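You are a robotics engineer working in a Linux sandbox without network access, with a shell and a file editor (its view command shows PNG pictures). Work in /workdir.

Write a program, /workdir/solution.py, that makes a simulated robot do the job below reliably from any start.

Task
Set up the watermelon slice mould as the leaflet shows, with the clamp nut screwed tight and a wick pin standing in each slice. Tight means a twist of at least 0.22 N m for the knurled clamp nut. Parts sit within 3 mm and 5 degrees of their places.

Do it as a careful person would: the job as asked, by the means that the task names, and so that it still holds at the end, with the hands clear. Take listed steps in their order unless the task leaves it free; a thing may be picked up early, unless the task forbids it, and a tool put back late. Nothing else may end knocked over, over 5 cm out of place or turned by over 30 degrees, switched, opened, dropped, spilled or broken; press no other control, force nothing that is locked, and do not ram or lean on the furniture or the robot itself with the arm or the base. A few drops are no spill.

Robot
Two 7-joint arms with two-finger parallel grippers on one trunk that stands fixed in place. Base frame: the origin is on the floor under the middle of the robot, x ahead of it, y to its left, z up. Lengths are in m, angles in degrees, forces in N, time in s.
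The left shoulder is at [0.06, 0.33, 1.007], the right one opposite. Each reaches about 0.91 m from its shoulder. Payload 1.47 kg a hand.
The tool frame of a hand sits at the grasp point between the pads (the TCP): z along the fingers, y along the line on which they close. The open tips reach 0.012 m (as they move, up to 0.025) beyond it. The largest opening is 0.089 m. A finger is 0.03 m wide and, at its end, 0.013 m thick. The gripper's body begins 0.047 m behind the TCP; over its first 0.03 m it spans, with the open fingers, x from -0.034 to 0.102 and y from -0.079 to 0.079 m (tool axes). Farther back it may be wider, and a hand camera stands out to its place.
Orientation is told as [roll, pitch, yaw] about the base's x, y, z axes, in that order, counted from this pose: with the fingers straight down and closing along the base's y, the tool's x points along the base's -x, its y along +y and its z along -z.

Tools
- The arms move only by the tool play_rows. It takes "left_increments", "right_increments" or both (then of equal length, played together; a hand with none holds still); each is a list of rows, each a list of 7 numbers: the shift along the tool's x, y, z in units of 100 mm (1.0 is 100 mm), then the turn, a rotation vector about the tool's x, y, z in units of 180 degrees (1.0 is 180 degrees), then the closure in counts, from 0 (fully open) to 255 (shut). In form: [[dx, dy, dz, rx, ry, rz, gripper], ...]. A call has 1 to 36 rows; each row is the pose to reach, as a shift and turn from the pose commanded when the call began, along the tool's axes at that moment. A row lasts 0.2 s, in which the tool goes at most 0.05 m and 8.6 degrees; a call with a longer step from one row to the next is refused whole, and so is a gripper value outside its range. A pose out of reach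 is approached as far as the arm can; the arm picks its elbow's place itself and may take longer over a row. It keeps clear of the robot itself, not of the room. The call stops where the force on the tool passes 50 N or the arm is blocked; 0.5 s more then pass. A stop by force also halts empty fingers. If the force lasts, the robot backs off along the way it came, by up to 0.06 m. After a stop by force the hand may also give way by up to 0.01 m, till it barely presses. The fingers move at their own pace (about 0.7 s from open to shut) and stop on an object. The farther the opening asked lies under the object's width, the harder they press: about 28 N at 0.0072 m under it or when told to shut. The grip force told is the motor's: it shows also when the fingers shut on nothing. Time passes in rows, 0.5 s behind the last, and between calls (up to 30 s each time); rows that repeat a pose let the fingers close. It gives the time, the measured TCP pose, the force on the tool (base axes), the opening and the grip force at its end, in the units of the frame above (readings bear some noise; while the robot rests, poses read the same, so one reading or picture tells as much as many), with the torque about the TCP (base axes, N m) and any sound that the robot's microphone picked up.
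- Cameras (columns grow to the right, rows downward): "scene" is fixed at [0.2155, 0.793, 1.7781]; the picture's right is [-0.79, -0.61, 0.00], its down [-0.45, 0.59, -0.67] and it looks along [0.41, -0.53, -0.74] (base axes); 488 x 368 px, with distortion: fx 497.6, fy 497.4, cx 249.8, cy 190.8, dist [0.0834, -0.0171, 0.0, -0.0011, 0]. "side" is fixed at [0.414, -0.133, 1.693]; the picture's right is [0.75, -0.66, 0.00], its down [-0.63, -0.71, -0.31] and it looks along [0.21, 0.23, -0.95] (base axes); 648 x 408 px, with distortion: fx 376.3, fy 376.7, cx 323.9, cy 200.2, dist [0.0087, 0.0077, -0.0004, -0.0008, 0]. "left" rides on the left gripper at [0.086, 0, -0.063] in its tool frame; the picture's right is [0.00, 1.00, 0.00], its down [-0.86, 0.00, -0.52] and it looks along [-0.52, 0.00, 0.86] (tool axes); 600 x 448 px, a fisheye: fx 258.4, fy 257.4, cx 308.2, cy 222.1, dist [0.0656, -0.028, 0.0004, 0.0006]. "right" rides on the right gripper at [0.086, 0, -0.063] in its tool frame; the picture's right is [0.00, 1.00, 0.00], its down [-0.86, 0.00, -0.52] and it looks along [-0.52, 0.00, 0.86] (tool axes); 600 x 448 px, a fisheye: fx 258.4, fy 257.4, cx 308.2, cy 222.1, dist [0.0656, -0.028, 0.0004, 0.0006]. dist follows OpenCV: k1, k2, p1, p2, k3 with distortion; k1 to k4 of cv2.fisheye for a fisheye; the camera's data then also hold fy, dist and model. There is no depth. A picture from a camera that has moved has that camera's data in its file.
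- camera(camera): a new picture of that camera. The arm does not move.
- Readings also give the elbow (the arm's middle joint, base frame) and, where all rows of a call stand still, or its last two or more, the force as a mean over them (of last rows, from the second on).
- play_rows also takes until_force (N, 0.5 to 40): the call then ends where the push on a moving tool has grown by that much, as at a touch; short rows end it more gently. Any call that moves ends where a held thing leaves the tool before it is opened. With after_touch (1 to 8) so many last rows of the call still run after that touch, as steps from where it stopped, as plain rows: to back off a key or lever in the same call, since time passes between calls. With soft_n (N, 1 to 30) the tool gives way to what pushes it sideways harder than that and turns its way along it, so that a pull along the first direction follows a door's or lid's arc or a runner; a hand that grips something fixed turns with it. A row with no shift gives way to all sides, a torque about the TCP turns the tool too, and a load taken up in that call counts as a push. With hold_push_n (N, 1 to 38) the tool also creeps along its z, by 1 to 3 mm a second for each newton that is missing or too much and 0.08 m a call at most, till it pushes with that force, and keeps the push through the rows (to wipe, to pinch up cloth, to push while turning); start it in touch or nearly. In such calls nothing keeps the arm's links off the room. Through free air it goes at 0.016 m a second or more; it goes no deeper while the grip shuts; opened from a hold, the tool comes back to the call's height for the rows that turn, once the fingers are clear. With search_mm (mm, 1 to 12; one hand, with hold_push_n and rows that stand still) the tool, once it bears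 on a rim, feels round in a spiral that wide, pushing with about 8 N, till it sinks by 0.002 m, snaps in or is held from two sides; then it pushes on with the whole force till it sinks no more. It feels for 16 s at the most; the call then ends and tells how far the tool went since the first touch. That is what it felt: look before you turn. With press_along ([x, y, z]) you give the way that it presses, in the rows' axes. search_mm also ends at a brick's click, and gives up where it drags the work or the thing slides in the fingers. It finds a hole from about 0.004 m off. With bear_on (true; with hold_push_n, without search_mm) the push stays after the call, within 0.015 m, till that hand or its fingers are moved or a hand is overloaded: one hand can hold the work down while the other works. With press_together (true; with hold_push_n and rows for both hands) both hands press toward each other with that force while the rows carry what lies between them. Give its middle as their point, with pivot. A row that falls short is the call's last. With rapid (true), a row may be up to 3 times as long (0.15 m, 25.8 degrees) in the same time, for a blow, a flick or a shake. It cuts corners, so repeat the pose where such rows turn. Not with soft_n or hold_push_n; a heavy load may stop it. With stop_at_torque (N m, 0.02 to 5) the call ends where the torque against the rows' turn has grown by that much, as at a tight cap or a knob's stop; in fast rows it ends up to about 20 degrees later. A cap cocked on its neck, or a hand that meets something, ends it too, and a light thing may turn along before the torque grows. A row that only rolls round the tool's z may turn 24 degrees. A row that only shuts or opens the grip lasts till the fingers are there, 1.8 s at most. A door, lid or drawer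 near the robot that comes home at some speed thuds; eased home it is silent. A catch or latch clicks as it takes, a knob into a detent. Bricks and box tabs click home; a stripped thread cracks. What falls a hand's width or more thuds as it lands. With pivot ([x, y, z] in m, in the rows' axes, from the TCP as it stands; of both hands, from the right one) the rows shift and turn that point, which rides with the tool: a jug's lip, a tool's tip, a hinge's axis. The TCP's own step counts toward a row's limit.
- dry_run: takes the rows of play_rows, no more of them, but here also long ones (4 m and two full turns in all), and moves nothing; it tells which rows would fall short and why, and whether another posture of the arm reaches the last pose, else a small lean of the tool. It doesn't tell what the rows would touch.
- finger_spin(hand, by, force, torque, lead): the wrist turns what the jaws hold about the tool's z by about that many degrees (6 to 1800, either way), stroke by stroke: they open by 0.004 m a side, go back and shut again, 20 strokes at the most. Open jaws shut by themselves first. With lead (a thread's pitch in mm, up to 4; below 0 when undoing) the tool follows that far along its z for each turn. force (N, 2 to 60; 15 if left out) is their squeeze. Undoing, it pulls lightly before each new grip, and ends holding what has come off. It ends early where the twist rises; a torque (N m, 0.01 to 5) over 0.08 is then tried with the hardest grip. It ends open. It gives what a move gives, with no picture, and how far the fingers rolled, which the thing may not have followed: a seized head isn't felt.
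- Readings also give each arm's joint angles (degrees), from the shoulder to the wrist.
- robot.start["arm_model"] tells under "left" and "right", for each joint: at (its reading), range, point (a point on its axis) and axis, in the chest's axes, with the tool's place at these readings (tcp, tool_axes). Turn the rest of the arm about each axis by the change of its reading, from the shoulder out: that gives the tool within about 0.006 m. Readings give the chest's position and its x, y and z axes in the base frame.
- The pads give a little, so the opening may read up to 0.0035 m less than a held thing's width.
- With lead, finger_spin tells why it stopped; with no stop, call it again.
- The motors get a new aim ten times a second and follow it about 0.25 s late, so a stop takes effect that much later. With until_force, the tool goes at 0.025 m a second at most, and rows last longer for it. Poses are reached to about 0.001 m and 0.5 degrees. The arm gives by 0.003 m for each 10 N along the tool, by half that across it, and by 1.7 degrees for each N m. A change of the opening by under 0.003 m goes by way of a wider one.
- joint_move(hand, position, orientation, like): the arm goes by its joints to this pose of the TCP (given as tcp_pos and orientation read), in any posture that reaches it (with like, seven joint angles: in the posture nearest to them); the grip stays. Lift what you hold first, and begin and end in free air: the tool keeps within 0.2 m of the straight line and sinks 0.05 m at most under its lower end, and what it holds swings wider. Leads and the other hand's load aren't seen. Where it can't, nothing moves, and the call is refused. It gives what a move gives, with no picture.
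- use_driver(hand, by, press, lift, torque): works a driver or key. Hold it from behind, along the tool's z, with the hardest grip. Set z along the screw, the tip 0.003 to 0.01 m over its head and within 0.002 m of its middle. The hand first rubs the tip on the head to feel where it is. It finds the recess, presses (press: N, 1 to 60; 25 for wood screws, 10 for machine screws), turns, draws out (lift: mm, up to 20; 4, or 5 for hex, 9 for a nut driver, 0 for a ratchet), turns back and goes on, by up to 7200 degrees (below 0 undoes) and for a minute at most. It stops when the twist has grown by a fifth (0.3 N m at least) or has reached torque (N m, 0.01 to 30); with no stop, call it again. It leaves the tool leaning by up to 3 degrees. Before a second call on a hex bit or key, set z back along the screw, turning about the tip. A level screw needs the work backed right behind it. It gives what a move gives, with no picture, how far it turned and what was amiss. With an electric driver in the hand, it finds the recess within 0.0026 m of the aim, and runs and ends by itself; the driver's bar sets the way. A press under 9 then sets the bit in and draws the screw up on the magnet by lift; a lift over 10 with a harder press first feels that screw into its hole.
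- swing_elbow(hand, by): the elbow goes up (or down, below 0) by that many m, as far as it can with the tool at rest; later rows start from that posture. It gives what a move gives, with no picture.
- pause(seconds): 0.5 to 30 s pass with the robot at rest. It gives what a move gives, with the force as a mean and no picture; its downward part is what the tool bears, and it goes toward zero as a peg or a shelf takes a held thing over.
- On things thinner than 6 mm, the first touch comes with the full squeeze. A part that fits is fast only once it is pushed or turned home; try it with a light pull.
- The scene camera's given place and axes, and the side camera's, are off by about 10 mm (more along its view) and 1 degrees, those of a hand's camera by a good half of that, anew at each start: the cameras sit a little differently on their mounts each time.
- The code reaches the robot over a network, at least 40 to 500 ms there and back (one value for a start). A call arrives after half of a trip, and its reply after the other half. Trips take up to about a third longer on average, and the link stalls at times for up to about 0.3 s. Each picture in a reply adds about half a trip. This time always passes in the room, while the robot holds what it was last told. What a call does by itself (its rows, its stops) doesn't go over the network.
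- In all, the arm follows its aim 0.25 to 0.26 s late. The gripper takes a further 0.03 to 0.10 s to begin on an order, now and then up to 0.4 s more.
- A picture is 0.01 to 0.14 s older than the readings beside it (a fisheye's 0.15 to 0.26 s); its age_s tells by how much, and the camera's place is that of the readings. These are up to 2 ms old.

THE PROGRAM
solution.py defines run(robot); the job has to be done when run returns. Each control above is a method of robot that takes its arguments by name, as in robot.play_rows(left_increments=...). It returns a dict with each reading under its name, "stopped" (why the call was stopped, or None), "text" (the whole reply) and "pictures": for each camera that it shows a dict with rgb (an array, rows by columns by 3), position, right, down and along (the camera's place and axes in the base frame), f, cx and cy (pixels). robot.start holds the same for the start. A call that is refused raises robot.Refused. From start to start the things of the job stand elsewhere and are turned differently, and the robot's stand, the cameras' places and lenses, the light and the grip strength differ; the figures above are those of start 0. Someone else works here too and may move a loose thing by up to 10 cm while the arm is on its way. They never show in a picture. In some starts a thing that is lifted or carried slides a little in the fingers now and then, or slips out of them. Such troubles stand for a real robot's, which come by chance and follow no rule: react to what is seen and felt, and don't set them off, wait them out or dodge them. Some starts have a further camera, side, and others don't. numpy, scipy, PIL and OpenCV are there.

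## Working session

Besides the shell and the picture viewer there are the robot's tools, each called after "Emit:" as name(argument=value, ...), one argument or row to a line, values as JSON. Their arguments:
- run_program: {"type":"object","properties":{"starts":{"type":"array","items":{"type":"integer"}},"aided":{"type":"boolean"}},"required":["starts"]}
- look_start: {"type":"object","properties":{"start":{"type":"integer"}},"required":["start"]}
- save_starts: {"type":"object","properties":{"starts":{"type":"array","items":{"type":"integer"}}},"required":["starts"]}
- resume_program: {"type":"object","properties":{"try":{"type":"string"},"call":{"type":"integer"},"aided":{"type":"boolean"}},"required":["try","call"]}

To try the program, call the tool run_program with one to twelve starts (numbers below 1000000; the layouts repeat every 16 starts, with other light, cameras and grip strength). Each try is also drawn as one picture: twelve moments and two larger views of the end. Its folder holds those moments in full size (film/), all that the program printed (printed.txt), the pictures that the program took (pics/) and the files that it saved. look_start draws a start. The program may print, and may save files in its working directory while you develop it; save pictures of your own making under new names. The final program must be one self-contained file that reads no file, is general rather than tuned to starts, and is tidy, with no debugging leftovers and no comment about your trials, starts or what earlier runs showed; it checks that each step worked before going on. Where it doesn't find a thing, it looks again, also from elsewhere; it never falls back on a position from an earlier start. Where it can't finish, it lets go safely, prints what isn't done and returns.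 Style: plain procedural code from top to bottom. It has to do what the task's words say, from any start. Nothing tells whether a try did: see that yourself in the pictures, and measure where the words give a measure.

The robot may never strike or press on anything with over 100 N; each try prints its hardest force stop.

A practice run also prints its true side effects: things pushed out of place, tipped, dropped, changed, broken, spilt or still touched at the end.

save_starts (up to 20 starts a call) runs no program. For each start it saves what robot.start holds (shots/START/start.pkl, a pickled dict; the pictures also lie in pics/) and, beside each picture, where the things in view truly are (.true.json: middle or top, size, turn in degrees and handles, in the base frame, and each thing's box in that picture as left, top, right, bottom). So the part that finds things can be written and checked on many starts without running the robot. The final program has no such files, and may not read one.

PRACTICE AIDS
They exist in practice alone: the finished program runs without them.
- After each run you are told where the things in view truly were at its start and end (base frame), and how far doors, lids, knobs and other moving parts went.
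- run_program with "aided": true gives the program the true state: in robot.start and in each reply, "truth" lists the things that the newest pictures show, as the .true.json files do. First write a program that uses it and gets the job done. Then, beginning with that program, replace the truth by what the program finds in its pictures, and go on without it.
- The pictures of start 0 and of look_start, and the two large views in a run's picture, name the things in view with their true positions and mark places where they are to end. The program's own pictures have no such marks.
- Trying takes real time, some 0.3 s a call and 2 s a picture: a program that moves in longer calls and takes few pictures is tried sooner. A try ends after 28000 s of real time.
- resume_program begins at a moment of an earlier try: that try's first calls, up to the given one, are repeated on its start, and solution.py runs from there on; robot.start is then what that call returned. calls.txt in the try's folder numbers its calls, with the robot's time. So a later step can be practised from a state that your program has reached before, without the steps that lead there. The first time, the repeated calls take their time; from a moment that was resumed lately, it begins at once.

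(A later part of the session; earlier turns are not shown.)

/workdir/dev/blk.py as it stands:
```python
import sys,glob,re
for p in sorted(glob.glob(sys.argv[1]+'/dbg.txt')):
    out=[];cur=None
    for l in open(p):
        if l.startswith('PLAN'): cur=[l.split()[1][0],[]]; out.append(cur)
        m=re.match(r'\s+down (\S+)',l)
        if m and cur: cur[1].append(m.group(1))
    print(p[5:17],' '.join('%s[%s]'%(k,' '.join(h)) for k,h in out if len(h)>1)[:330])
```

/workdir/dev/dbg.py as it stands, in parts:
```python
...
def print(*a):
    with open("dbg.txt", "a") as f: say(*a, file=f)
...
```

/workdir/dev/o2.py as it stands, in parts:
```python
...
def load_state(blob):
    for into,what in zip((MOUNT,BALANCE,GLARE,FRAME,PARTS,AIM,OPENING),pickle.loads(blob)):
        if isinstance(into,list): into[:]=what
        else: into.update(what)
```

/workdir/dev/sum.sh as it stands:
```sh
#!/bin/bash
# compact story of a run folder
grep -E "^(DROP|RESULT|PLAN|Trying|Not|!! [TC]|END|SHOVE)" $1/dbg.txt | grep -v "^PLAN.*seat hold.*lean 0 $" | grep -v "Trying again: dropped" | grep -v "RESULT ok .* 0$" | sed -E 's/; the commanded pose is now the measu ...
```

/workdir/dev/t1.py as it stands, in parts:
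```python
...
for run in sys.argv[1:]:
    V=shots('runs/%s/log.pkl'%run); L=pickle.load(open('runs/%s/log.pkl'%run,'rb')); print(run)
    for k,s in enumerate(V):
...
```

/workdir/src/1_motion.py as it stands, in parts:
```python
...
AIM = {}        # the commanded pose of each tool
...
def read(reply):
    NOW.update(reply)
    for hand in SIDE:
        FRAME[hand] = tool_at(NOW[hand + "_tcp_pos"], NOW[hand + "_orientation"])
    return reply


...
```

Emit:
run_program(
  starts=[512,513,514,515,516,517,518,519,520,521,522,523],
  aided=true,
)

```text
start 512: the program ran to its end; ended at 771 s after 382 calls; force stops 0; side effects: none; picture: runs/029_start512/film.png
truly, at the start (base frame, m): grooved mould core middle [0.609, 0.356, 0.755], turned 53.0 degrees; mould divider middle [0.705, 0.385, 0.763], turned 0.0 degrees; mould divider middle [0.705, 0.349, 0.763], turned 0.0 degrees; mould divider middle [0.705, 0.313, 0.763], turned 0.0 degrees; mould divider middle [0.705, 0.277, 0.763], turned 0.0 degrees; mould divider middle [0.705, 0.241, 0.763], turned 0.0 degrees; mould divider middle [0.705, 0.205, 0.763], turned 0.0 degrees; wick pin middle [0.634, -0.081, 0.769], turned 0.0 degrees; wick pin middle [0.636, -0.136, 0.769], turned 0.0 degrees; wick pin middle [0.635, -0.189, 0.769], turned 0.0 degrees; wick pin middle [0.695, -0.079, 0.769], turned 0.0 degrees; wick pin middle [0.695, -0.134, 0.769], turned 0.0 degrees; wick pin middle [0.694, -0.19, 0.769], turned 0.0 degrees; knurled clamp nut middle [0.842, -0.103, 0.758], turned 138.0 degrees; slice mould pan middle [0.685, 0.08, 0.768], turned -90.0 degrees; mould board middle [0.735, 0.08, 0.743], turned -90.0 degrees
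truly, at the end (base frame, m): grooved mould core middle [0.685, 0.08, 0.77], turned 30.0 degrees; mould divider middle [0.649, 0.101, 0.778], turned -30.0 degrees; mould divider middle [0.648, 0.059, 0.778], turned 30.0 degrees; mould divider middle [0.685, 0.123, 0.778], turned -90.0 degrees; mould divider middle [0.722, 0.102, 0.778], turned 30.0 degrees; mould divider middle [0.722, 0.059, 0.778], turned -30.0 degrees; mould divider middle [0.685, 0.037, 0.778], turned -91.0 degrees; wick pin middle [0.66, 0.123, 0.774], turned 0.0 degrees; wick pin middle [0.636, 0.08, 0.774], turned 14.0 degrees; wick pin middle [0.662, 0.039, 0.774], turned 13.0 degrees; wick pin middle [0.708, 0.123, 0.774], turned -59.0 degrees; wick pin middle [0.732, 0.08, 0.774], turned 15.0 degrees; wick pin middle [0.707, 0.039, 0.774], turned 75.0 degrees; knurled clamp nut middle [0.685, 0.08, 0.805], turned 163.0 degrees

start 513: the program ran to its end; ended at 1527 s after 629 calls; force stops 0; side effects: none; picture: runs/029_start513/film.png
truly, at the start (base frame, m): grooved mould core middle [0.64, 0.418, 0.746], turned -90.0 degrees; mould divider middle [0.655, 0.335, 0.763], turned 0.0 degrees; mould divider middle [0.655, 0.299, 0.763], turned 0.0 degrees; mould divider middle [0.655, 0.263, 0.763], turned 0.0 degrees; mould divider middle [0.655, 0.227, 0.763], turned 0.0 degrees; mould divider middle [0.655, 0.191, 0.763], turned 0.0 degrees; mould divider middle [0.655, 0.155, 0.763], turned 0.0 degrees; wick pin middle [0.584, -0.131, 0.769], turned 0.0 degrees; wick pin middle [0.586, -0.186, 0.769], turned 0.0 degrees; wick pin middle [0.585, -0.239, 0.769], turned 0.0 degrees; wick pin middle [0.645, -0.129, 0.769], turned 0.0 degrees; wick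 pin middle [0.645, -0.184, 0.769], turned 0.0 degrees; wick pin middle [0.644, -0.24, 0.769], turned 0.0 degrees; knurled clamp nut middle [0.539, -0.13, 0.758], turned -13.0 degrees; slice mould pan middle [0.635, 0.03, 0.768], turned -90.0 degrees; mould board middle [0.685, 0.03, 0.743], turned -90.0 degrees
truly, at the end (base frame, m): grooved mould core middle [0.631, 0.025, 0.77], turned 149.0 degrees; mould divider middle [0.595, 0.047, 0.778], turned -32.0 degrees; mould divider middle [0.593, 0.005, 0.778], turned -153.0 degrees; mould divider middle [0.632, 0.068, 0.778], turned -92.0 degrees; mould divider middle [0.668, 0.045, 0.778], turned 28.0 degrees; mould divider middle [0.666, 0.002, 0.778], turned -32.0 degrees; mould divider middle [0.628, -0.018, 0.778], turned -93.0 degrees; wick pin middle [0.606, 0.07, 0.774], turned -2.0 degrees; wick pin middle [0.584, 0.029, 0.774], turned 12.0 degrees; wick pin middle [0.586, -0.239, 0.769], turned 0.0 degrees; wick pin middle [0.659, 0.066, 0.774], turned 10.0 degrees; wick pin middle [0.68, 0.025, 0.774], turned 13.0 degrees; wick pin middle [0.65, 0.007, 0.78], turned 134.0 degrees; knurled clamp nut middle [0.63, 0.025, 0.805], turned -1.0 degrees

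start 514: the program ran to its end; ended at 796 s after 395 calls; force stops 0; side effects: none; picture: runs/029_start514/film.png
truly, at the start (base frame, m): grooved mould core middle [0.673, 0.364, 0.747], turned 0.0 degrees; mould divider middle [0.705, 0.285, 0.763], turned 0.0 degrees; mould divider middle [0.705, 0.249, 0.763], turned 0.0 degrees; mould divider middle [0.705, 0.213, 0.763], turned 0.0 degrees; mould divider middle [0.705, 0.177, 0.763], turned 0.0 degrees; mould divider middle [0.705, 0.141, 0.763], turned 0.0 degrees; mould divider middle [0.705, 0.105, 0.763], turned 0.0 degrees; wick pin middle [0.634, -0.181, 0.769], turned 0.0 degrees; wick pin middle [0.636, -0.236, 0.769], turned 0.0 degrees; wick pin middle [0.635, -0.289, 0.769], turned 0.0 degrees; wick pin middle [0.695, -0.179, 0.769], turned 0.0 degrees; wick pin middle [0.695, -0.234, 0.769], turned 0.0 degrees; wick pin middle [0.694, -0.29, 0.769], turned 0.0 degrees; knurled clamp nut middle [0.853, 0.194, 0.758], turned 31.0 degrees; door middle [0.0, -0.672, 0.999], turned to 0.0 degrees (shut 0.0, open 100.0)
truly, at the end (base frame, m): grooved mould core middle [0.685, -0.021, 0.77], turned -90.0 degrees; mould divider middle [0.649, 0.0, 0.778], turned -30.0 degrees; mould divider middle [0.648, -0.042, 0.778], turned 30.0 degrees; mould divider middle [0.685, 0.022, 0.778], turned -90.0 degrees; mould divider middle [0.722, 0.001, 0.778], turned 30.0 degrees; mould divider middle [0.722, -0.042, 0.778], turned -30.0 degrees; mould divider middle [0.685, -0.063, 0.778], turned -90.0 degrees; wick pin middle [0.661, 0.023, 0.774], turned -45.0 degrees; wick pin middle [0.636, -0.021, 0.774], turned 15.0 degrees; wick pin middle [0.66, -0.062, 0.774],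 turned 30.0 degrees; wick pin middle [0.708, 0.021, 0.774], turned 15.0 degrees; wick pin middle [0.732, -0.021, 0.774], turned 15.0 degrees; wick pin middle [0.707, -0.062, 0.774], turned -30.0 degrees; knurled clamp nut middle [0.685, -0.02, 0.805], turned 22.0 degrees
truly, parts that move: door turns from 0 (shut) to 100 (open) degrees: 0 at the start, 0 to 0 on the way, 0 at the end

start 515: the program ran to its end; ended at 962 s after 400 calls; force stops 0; side effects: none; picture: runs/029_start515/film.png
truly, at the start (base frame, m): grooved mould core middle [0.551, 0.327, 0.755], turned 95.0 degrees; mould divider middle [0.655, 0.385, 0.763], turned 0.0 degrees; mould divider middle [0.655, 0.349, 0.763], turned 0.0 degrees; mould divider middle [0.655, 0.313, 0.763], turned 0.0 degrees; mould divider middle [0.655, 0.277, 0.763], turned 0.0 degrees; mould divider middle [0.655, 0.241, 0.763], turned 0.0 degrees; mould divider middle [0.655, 0.205, 0.763], turned 0.0 degrees; wick pin middle [0.584, -0.081, 0.769], turned 0.0 degrees; wick pin middle [0.586, -0.136, 0.769], turned 0.0 degrees; wick pin middle [0.585, -0.189, 0.769], turned 0.0 degrees; wick pin middle [0.645, -0.079, 0.769], turned 0.0 degrees; wick pin middle [0.645, -0.134, 0.769], turned 0.0 degrees; wick pin middle [0.644, -0.19, 0.769], turned 0.0 degrees; knurled clamp nut middle [0.808, 0.281, 0.758], turned -6.0 degrees; slice mould pan middle [0.635, 0.08, 0.768], turned -90.0 degrees; mould board middle [0.685, 0.08, 0.743], turned -90.0 degrees
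truly, at the end (base frame, m): grooved mould core middle [0.635, 0.08, 0.77], turned 91.0 degrees; mould divider middle [0.598, 0.101, 0.778], turned -30.0 degrees; mould divider middle [0.598, 0.059, 0.778], turned -150.0 degrees; mould divider middle [0.635, 0.123, 0.778], turned -90.0 degrees; mould divider middle [0.672, 0.101, 0.778], turned 30.0 degrees; mould divider middle [0.671, 0.058, 0.778], turned -30.0 degrees; mould divider middle [0.635, 0.037, 0.778], turned -90.0 degrees; wick pin middle [0.609, 0.122, 0.774], turned 15.0 degrees; wick pin middle [0.586, 0.081, 0.774], turned 14.0 degrees; wick pin middle [0.609, 0.038, 0.774], turned 14.0 degrees; wick pin middle [0.66, 0.122, 0.774], turned 60.0 degrees; wick pin middle [0.682, 0.08, 0.774], turned 14.0 degrees; wick pin middle [0.658, 0.038, 0.774], turned 76.0 degrees; knurled clamp nut middle [0.635, 0.08, 0.805], turned -17.0 degrees

start 516: the program ran to its end; ended at 769 s after 347 calls; force stops 0; side effects: none; picture: runs/029_start516/film.png
truly, at the start (base frame, m): grooved mould core middle [0.722, 0.264, 0.755], turned -125.0 degrees; mould divider middle [0.655, 0.385, 0.763], turned 0.0 degrees; mould divider middle [0.655, 0.349, 0.763], turned 0.0 degrees; mould divider middle [0.655, 0.313, 0.763], turned 0.0 degrees; mould divider middle [0.655, 0.277, 0.763], turned 0.0 degrees; mould divider middle [0.655, 0.241, 0.763], turned 0.0 degrees; mould divider middle [0.655, 0.205, 0.763], turned 0.0 degrees; wick pin middle [0.584, -0.081, 0.769], turned 0.0 degrees; wick pin middle [0.586, -0.136, 0.769], turned 0.0 degrees; wick pin middle [0.585, -0.189, 0.769], turned 0.0 degrees; wick pin middle [0.645, -0.079, 0.769], turned 0.0 degrees;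 wick pin middle [0.645, -0.134, 0.769], turned 0.0 degrees; wick pin middle [0.644, -0.19, 0.769], turned 0.0 degrees; knurled clamp nut middle [0.836, 0.206, 0.758], turned -82.0 degrees; slice mould pan middle [0.635, 0.08, 0.768], turned -90.0 degrees; mould board middle [0.685, 0.08, 0.743], turned -90.0 degrees
truly, at the end (base frame, m): grooved mould core middle [0.636, 0.079, 0.77], turned -149.0 degrees; mould divider middle [0.599, 0.101, 0.778], turned -30.0 degrees; mould divider middle [0.599, 0.057, 0.778], turned 29.0 degrees; mould divider middle [0.635, 0.122, 0.778], turned -90.0 degrees; mould divider middle [0.673, 0.101, 0.778], turned 30.0 degrees; mould divider middle [0.673, 0.058, 0.778], turned -31.0 degrees; mould divider middle [0.636, 0.036, 0.778], turned -90.0 degrees; wick pin middle [0.612, 0.121, 0.774], turned 14.0 degrees; wick pin middle [0.588, 0.079, 0.774], turned 14.0 degrees; wick pin middle [0.611, 0.037, 0.774], turned 14.0 degrees; wick pin middle [0.661, 0.121, 0.774], turned 59.0 degrees; wick pin middle [0.683, 0.079, 0.774], turned 15.0 degrees; wick pin middle [0.66, 0.037, 0.774], turned 75.0 degrees; knurled clamp nut middle [0.636, 0.08, 0.805], turned -111.0 degrees

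start 517: the program ran to its end; ended at 840 s after 367 calls; force stops 0; side effects: none; picture: runs/029_start517/film.png
truly, at the start (base frame, m): grooved mould core middle [0.798, 0.27, 0.755], turned 30.0 degrees; mould divider middle [0.655, 0.335, 0.763], turned 0.0 degrees; mould divider middle [0.655, 0.299, 0.763], turned 0.0 degrees; mould divider middle [0.655, 0.263, 0.763], turned 0.0 degrees; mould divider middle [0.655, 0.227, 0.763], turned 0.0 degrees; mould divider middle [0.655, 0.191, 0.763], turned 0.0 degrees; mould divider middle [0.655, 0.155, 0.763], turned 0.0 degrees; wick pin middle [0.584, -0.131, 0.769], turned 0.0 degrees; wick pin middle [0.586, -0.186, 0.769], turned 0.0 degrees; wick pin middle [0.585, -0.239, 0.769], turned 0.0 degrees; wick pin middle [0.645, -0.129, 0.769], turned 0.0 degrees; wick pin middle [0.645, -0.184, 0.769], turned 0.0 degrees; wick pin middle [0.644, -0.24, 0.769], turned 0.0 degrees; knurled clamp nut middle [0.561, 0.151, 0.758], turned 170.0 degrees; slice mould pan middle [0.635, 0.03, 0.768], turned -90.0 degrees; mould board middle [0.685, 0.03, 0.743], turned -90.0 degrees
truly, at the end (base frame, m): grooved mould core middle [0.636, 0.029, 0.77], turned 28.0 degrees; mould divider middle [0.6, 0.051, 0.778], turned -30.0 degrees; mould divider middle [0.598, 0.008, 0.778], turned 30.0 degrees; mould divider middle [0.636, 0.071, 0.778], turned -90.0 degrees; mould divider middle [0.673, 0.05, 0.778], turned 30.0 degrees; mould divider middle [0.672, 0.007, 0.778], turned -30.0 degrees; mould divider middle [0.636, -0.014, 0.778], turned -90.0 degrees; wick pin middle [0.611, 0.072, 0.774], turned 14.0 degrees; wick pin middle [0.586, 0.029, 0.774], turned 14.0 degrees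; wick pin middle [0.61, -0.013, 0.774], turned 14.0 degrees; wick pin middle [0.659, 0.07, 0.774], turned 14.0 degrees; wick pin middle [0.683, 0.029, 0.774], turned 14.0 degrees; wick pin middle [0.659, -0.011, 0.774], turned -45.0 degrees; knurled clamp nut middle [0.636, 0.029, 0.805], turned 176.0 degrees

start 518: the program ran to its end; ended at 687 s after 338 calls; force stops 0; side effects: none; picture: runs/029_start518/film.png
truly, at the start (base frame, m): grooved mould core middle [0.799, 0.214, 0.755], turned 121.0 degrees; mould divider middle [0.655, 0.335, 0.763], turned 0.0 degrees; mould divider middle [0.655, 0.299, 0.763], turned 0.0 degrees; mould divider middle [0.655, 0.263, 0.763], turned 0.0 degrees; mould divider middle [0.655, 0.227, 0.763], turned 0.0 degrees; mould divider middle [0.655, 0.191, 0.763], turned 0.0 degrees; mould divider middle [0.655, 0.155, 0.763], turned 0.0 degrees; wick pin middle [0.584, -0.131, 0.769], turned 0.0 degrees; wick pin middle [0.586, -0.186, 0.769], turned 0.0 degrees; wick pin middle [0.585, -0.239, 0.769], turned 0.0 degrees; wick pin middle [0.645, -0.129, 0.769], turned 0.0 degrees; wick pin middle [0.645, -0.184, 0.769], turned 0.0 degrees; wick pin middle [0.644, -0.24, 0.769], turned 0.0 degrees; knurled clamp nut middle [0.733, 0.254, 0.758], turned -106.0 degrees; slice mould pan middle [0.635, 0.03, 0.768], turned -90.0 degrees; mould board middle [0.685, 0.03, 0.743], turned -90.0 degrees
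truly, at the end (base frame, m): grooved mould core middle [0.636, 0.03, 0.77], turned 90.0 degrees; mould divider middle [0.599, 0.052, 0.778], turned -30.0 degrees; mould divider middle [0.599, 0.009, 0.778], turned 30.0 degrees; mould divider middle [0.635, 0.072, 0.778], turned -90.0 degrees; mould divider middle [0.672, 0.051, 0.778], turned 30.0 degrees; mould divider middle [0.672, 0.009, 0.778], turned -30.0 degrees; mould divider middle [0.636, -0.012, 0.778], turned -90.0 degrees; wick pin middle [0.611, 0.072, 0.774], turned 15.0 degrees; wick pin middle [0.587, 0.03, 0.774], turned 15.0 degrees; wick pin middle [0.611, -0.012, 0.774], turned 14.0 degrees; wick pin middle [0.661, 0.073, 0.774], turned 15.0 degrees; wick pin middle [0.684, 0.031, 0.774], turned 15.0 degrees; wick pin middle [0.658, -0.01, 0.774], turned -46.0 degrees; knurled clamp nut middle [0.635, 0.03, 0.805], turned -117.0 degrees

start 519: the program ran to its end; ended at 782 s after 369 calls; force stops 0; side effects: none; picture: runs/029_start519/film.png
truly, at the start (base frame, m): grooved mould core middle [0.582, 0.354, 0.755], turned -149.0 degrees; mould divider middle [0.655, 0.385, 0.763], turned 0.0 degrees; mould divider middle [0.655, 0.349, 0.763], turned 0.0 degrees; mould divider middle [0.655, 0.313, 0.763], turned 0.0 degrees; mould divider middle [0.655, 0.277, 0.763], turned 0.0 degrees; mould divider middle [0.655, 0.241, 0.763], turned 0.0 degrees; mould divider middle [0.655, 0.205, 0.763], turned 0.0 degrees; wick pin middle [0.584, -0.081, 0.769], turned 0.0 degrees; wick pin middle [0.586, -0.136, 0.769], turned 0.0 degrees; wick pin middle [0.585, -0.189, 0.769], turned 0.0 degrees; wick pin middle [0.645, -0.079, 0.769], turned 0.0 degrees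; wick pin middle [0.645, -0.134, 0.769], turned 0.0 degrees; wick pin middle [0.644, -0.19, 0.769], turned 0.0 degrees; knurled clamp nut middle [0.731, -0.192, 0.758], turned -143.0 degrees
truly, at the end (base frame, m): grooved mould core middle [0.636, 0.079, 0.77], turned -150.0 degrees; mould divider middle [0.6, 0.101, 0.778], turned -31.0 degrees; mould divider middle [0.598, 0.058, 0.778], turned 29.0 degrees; mould divider middle [0.635, 0.122, 0.778], turned -90.0 degrees; mould divider middle [0.673, 0.101, 0.778], turned 30.0 degrees; mould divider middle [0.672, 0.058, 0.778], turned -30.0 degrees; mould divider middle [0.636, 0.037, 0.778], turned -90.0 degrees; wick pin middle [0.613, 0.121, 0.774], turned 15.0 degrees; wick pin middle [0.588, 0.082, 0.774], turned 14.0 degrees; wick pin middle [0.612, 0.04, 0.774], turned 16.0 degrees; wick pin middle [0.658, 0.121, 0.774], turned 59.0 degrees; wick pin middle [0.684, 0.081, 0.774], turned 14.0 degrees; wick pin middle [0.659, 0.037, 0.774], turned 74.0 degrees; knurled clamp nut middle [0.635, 0.08, 0.805], turned -116.0 degrees

start 520: the program ran to its end; ended at 769 s after 357 calls; force stops 0; side effects: none; picture: runs/029_start520/film.png
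truly, at the start (base frame, m): grooved mould core middle [0.721, 0.256, 0.755], turned -24.0 degrees; mould divider middle [0.655, 0.385, 0.763], turned 0.0 degrees; mould divider middle [0.655, 0.349, 0.763], turned 0.0 degrees; mould divider middle [0.655, 0.313, 0.763], turned 0.0 degrees; mould divider middle [0.655, 0.277, 0.763], turned 0.0 degrees; mould divider middle [0.655, 0.241, 0.763], turned 0.0 degrees; mould divider middle [0.655, 0.205, 0.763], turned 0.0 degrees; wick pin middle [0.584, -0.081, 0.769], turned 0.0 degrees; wick pin middle [0.586, -0.136, 0.769], turned 0.0 degrees; wick pin middle [0.585, -0.189, 0.769], turned 0.0 degrees; wick pin middle [0.645, -0.079, 0.769], turned 0.0 degrees; wick pin middle [0.645, -0.134, 0.769], turned 0.0 degrees; wick pin middle [0.644, -0.19, 0.769], turned 0.0 degrees; knurled clamp nut middle [0.777, -0.167, 0.758], turned -147.0 degrees; slice mould pan middle [0.635, 0.08, 0.768], turned -90.0 degrees; mould board middle [0.685, 0.08, 0.743], turned -90.0 degrees
truly, at the end (base frame, m): grooved mould core middle [0.637, 0.08, 0.77], turned -32.0 degrees; mould divider middle [0.601, 0.103, 0.778], turned -32.0 degrees; mould divider middle [0.6, 0.061, 0.778], turned 27.0 degrees; mould divider middle [0.639, 0.123, 0.778], turned -92.0 degrees; mould divider middle [0.675, 0.101, 0.778], turned 28.0 degrees; mould divider middle [0.673, 0.058, 0.778], turned -32.0 degrees; mould divider middle [0.636, 0.038, 0.778], turned -92.0 degrees; wick pin middle [0.616, 0.123, 0.774], turned 12.0 degrees; wick pin middle [0.588, 0.083, 0.774], turned 12.0 degrees; wick pin middle [0.61, 0.039, 0.774], turned 13.0 degrees; wick pin middle [0.662, 0.122, 0.774], turned 59.0 degrees; wick pin middle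 [0.685, 0.078, 0.774], turned 12.0 degrees; wick pin middle [0.66, 0.037, 0.774], turned 73.0 degrees; knurled clamp nut middle [0.637, 0.081, 0.805], turned -126.0 degrees

start 521: the program ran to its end; ended at 713 s after 344 calls; force stops 0; side effects: none; picture: runs/029_start521/film.png
truly, at the start (base frame, m): grooved mould core middle [0.556, 0.34, 0.755], turned 129.0 degrees; mould divider middle [0.655, 0.385, 0.763], turned 0.0 degrees; mould divider middle [0.655, 0.349, 0.763], turned 0.0 degrees; mould divider middle [0.655, 0.313, 0.763], turned 0.0 degrees; mould divider middle [0.655, 0.277, 0.763], turned 0.0 degrees; mould divider middle [0.655, 0.241, 0.763], turned 0.0 degrees; mould divider middle [0.655, 0.205, 0.763], turned 0.0 degrees; wick pin middle [0.584, -0.081, 0.769], turned 0.0 degrees; wick pin middle [0.586, -0.136, 0.769], turned 0.0 degrees; wick pin middle [0.585, -0.189, 0.769], turned 0.0 degrees; wick pin middle [0.645, -0.079, 0.769], turned 0.0 degrees; wick pin middle [0.645, -0.134, 0.769], turned 0.0 degrees; wick pin middle [0.644, -0.19, 0.769], turned 0.0 degrees; knurled clamp nut middle [0.7, -0.223, 0.758], turned 179.0 degrees; slice mould pan middle [0.635, 0.08, 0.768], turned -90.0 degrees; mould board middle [0.685, 0.08, 0.743], turned -90.0 degrees
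truly, at the end (base frame, m): grooved mould core middle [0.636, 0.079, 0.77], turned 90.0 degrees; mould divider middle [0.599, 0.1, 0.778], turned -30.0 degrees; mould divider middle [0.599, 0.058, 0.778], turned 30.0 degrees; mould divider middle [0.636, 0.122, 0.778], turned -90.0 degrees; mould divider middle [0.673, 0.101, 0.778], turned 30.0 degrees; mould divider middle [0.673, 0.058, 0.778], turned -30.0 degrees; mould divider middle [0.636, 0.037, 0.778], turned -90.0 degrees; wick pin middle [0.613, 0.121, 0.774], turned 14.0 degrees; wick pin middle [0.587, 0.08, 0.774], turned 14.0 degrees; wick pin middle [0.611, 0.037, 0.774], turned 16.0 degrees; wick pin middle [0.658, 0.121, 0.774], turned 60.0 degrees; wick pin middle [0.682, 0.079, 0.774], turned 15.0 degrees; wick pin middle [0.659, 0.037, 0.774], turned 75.0 degrees; knurled clamp nut middle [0.636, 0.079, 0.805], turned -147.0 degrees

start 522: the program ran to its end; ended at 703 s after 361 calls; force stops 0; side effects: none; picture: runs/029_start522/film.png
truly, at the start (base frame, m): grooved mould core middle [0.753, -0.024, 0.755], turned 86.0 degrees; mould divider middle [0.655, 0.235, 0.763], turned 0.0 degrees; mould divider middle [0.655, 0.199, 0.763], turned 0.0 degrees; mould divider middle [0.655, 0.163, 0.763], turned 0.0 degrees; mould divider middle [0.655, 0.127, 0.763], turned 0.0 degrees; mould divider middle [0.655, 0.091, 0.763], turned 0.0 degrees; mould divider middle [0.655, 0.055, 0.763], turned 0.0 degrees; wick pin middle [0.584, -0.231, 0.769], turned 0.0 degrees; wick pin middle [0.586, -0.286, 0.769], turned 0.0 degrees; wick pin middle [0.585, -0.339, 0.769], turned 0.0 degrees; wick pin middle [0.645, -0.229, 0.769], turned 0.0 degrees; wick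 pin middle [0.645, -0.284, 0.769], turned 0.0 degrees; wick pin middle [0.644, -0.34, 0.769], turned 0.0 degrees; knurled clamp nut middle [0.54, -0.319, 0.758], turned 151.0 degrees; slice mould pan middle [0.635, -0.07, 0.768], turned -90.0 degrees
truly, at the end (base frame, m): grooved mould core middle [0.636, -0.07, 0.77], turned 90.0 degrees; mould divider middle [0.599, -0.049, 0.778], turned -30.0 degrees; mould divider middle [0.599, -0.091, 0.778], turned 30.0 degrees; mould divider middle [0.636, -0.027, 0.778], turned -90.0 degrees; mould divider middle [0.673, -0.048, 0.778], turned 30.0 degrees; mould divider middle [0.673, -0.091, 0.778], turned -30.0 degrees; mould divider middle [0.636, -0.112, 0.778], turned 90.0 degrees; wick pin middle [0.611, -0.027, 0.774], turned -45.0 degrees; wick pin middle [0.586, -0.07, 0.774], turned 30.0 degrees; wick pin middle [0.61, -0.112, 0.774], turned 30.0 degrees; wick pin middle [0.658, -0.028, 0.774], turned 15.0 degrees; wick pin middle [0.683, -0.069, 0.774], turned 30.0 degrees; wick pin middle [0.66, -0.112, 0.774], turned -29.0 degrees; knurled clamp nut middle [0.636, -0.07, 0.805], turned -167.0 degrees

start 523: the program ran to its end; ended at 808 s after 387 calls; force stops 0; side effects: none; picture: runs/029_start523/film.png
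truly, at the start (base frame, m): grooved mould core middle [0.677, 0.305, 0.755], turned -18.0 degrees; mould divider middle [0.755, 0.385, 0.763], turned 0.0 degrees; mould divider middle [0.755, 0.349, 0.763], turned 0.0 degrees; mould divider middle [0.755, 0.313, 0.763], turned 0.0 degrees; mould divider middle [0.755, 0.277, 0.763], turned 0.0 degrees; mould divider middle [0.755, 0.241, 0.763], turned 0.0 degrees; mould divider middle [0.755, 0.205, 0.763], turned 0.0 degrees; wick pin middle [0.684, -0.081, 0.769], turned 0.0 degrees; wick pin middle [0.686, -0.136, 0.769], turned 0.0 degrees; wick pin middle [0.685, -0.189, 0.769], turned 0.0 degrees; wick pin middle [0.745, -0.079, 0.769], turned 0.0 degrees; wick pin middle [0.745, -0.134, 0.769], turned 0.0 degrees; wick pin middle [0.744, -0.19, 0.769], turned 0.0 degrees; knurled clamp nut middle [0.859, 0.178, 0.758], turned 153.0 degrees
truly, at the end (base frame, m): grooved mould core middle [0.736, 0.08, 0.77], turned -31.0 degrees; mould divider middle [0.698, 0.102, 0.778], turned -31.0 degrees; mould divider middle [0.699, 0.059, 0.778], turned 29.0 degrees; mould divider middle [0.736, 0.123, 0.778], turned -90.0 degrees; mould divider middle [0.773, 0.101, 0.778], turned 30.0 degrees; mould divider middle [0.772, 0.059, 0.778], turned -31.0 degrees; mould divider middle [0.735, 0.037, 0.778], turned -91.0 degrees; wick pin middle [0.712, 0.122, 0.774], turned 0.0 degrees; wick pin middle [0.688, 0.082, 0.774], turned 14.0 degrees; wick pin middle [0.711, 0.039, 0.774], turned 14.0 degrees; wick pin middle [0.76, 0.12, 0.774], turned 58.0 degrees; wick pin middle [0.784, 0.081, 0.774], turned -2.0 degrees; wick pin middle [0.76, 0.04, 0.774], turned 14.0 degrees; knurled clamp nut middle [0.735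, 0.08, 0.805], turned 154.0 degrees
```

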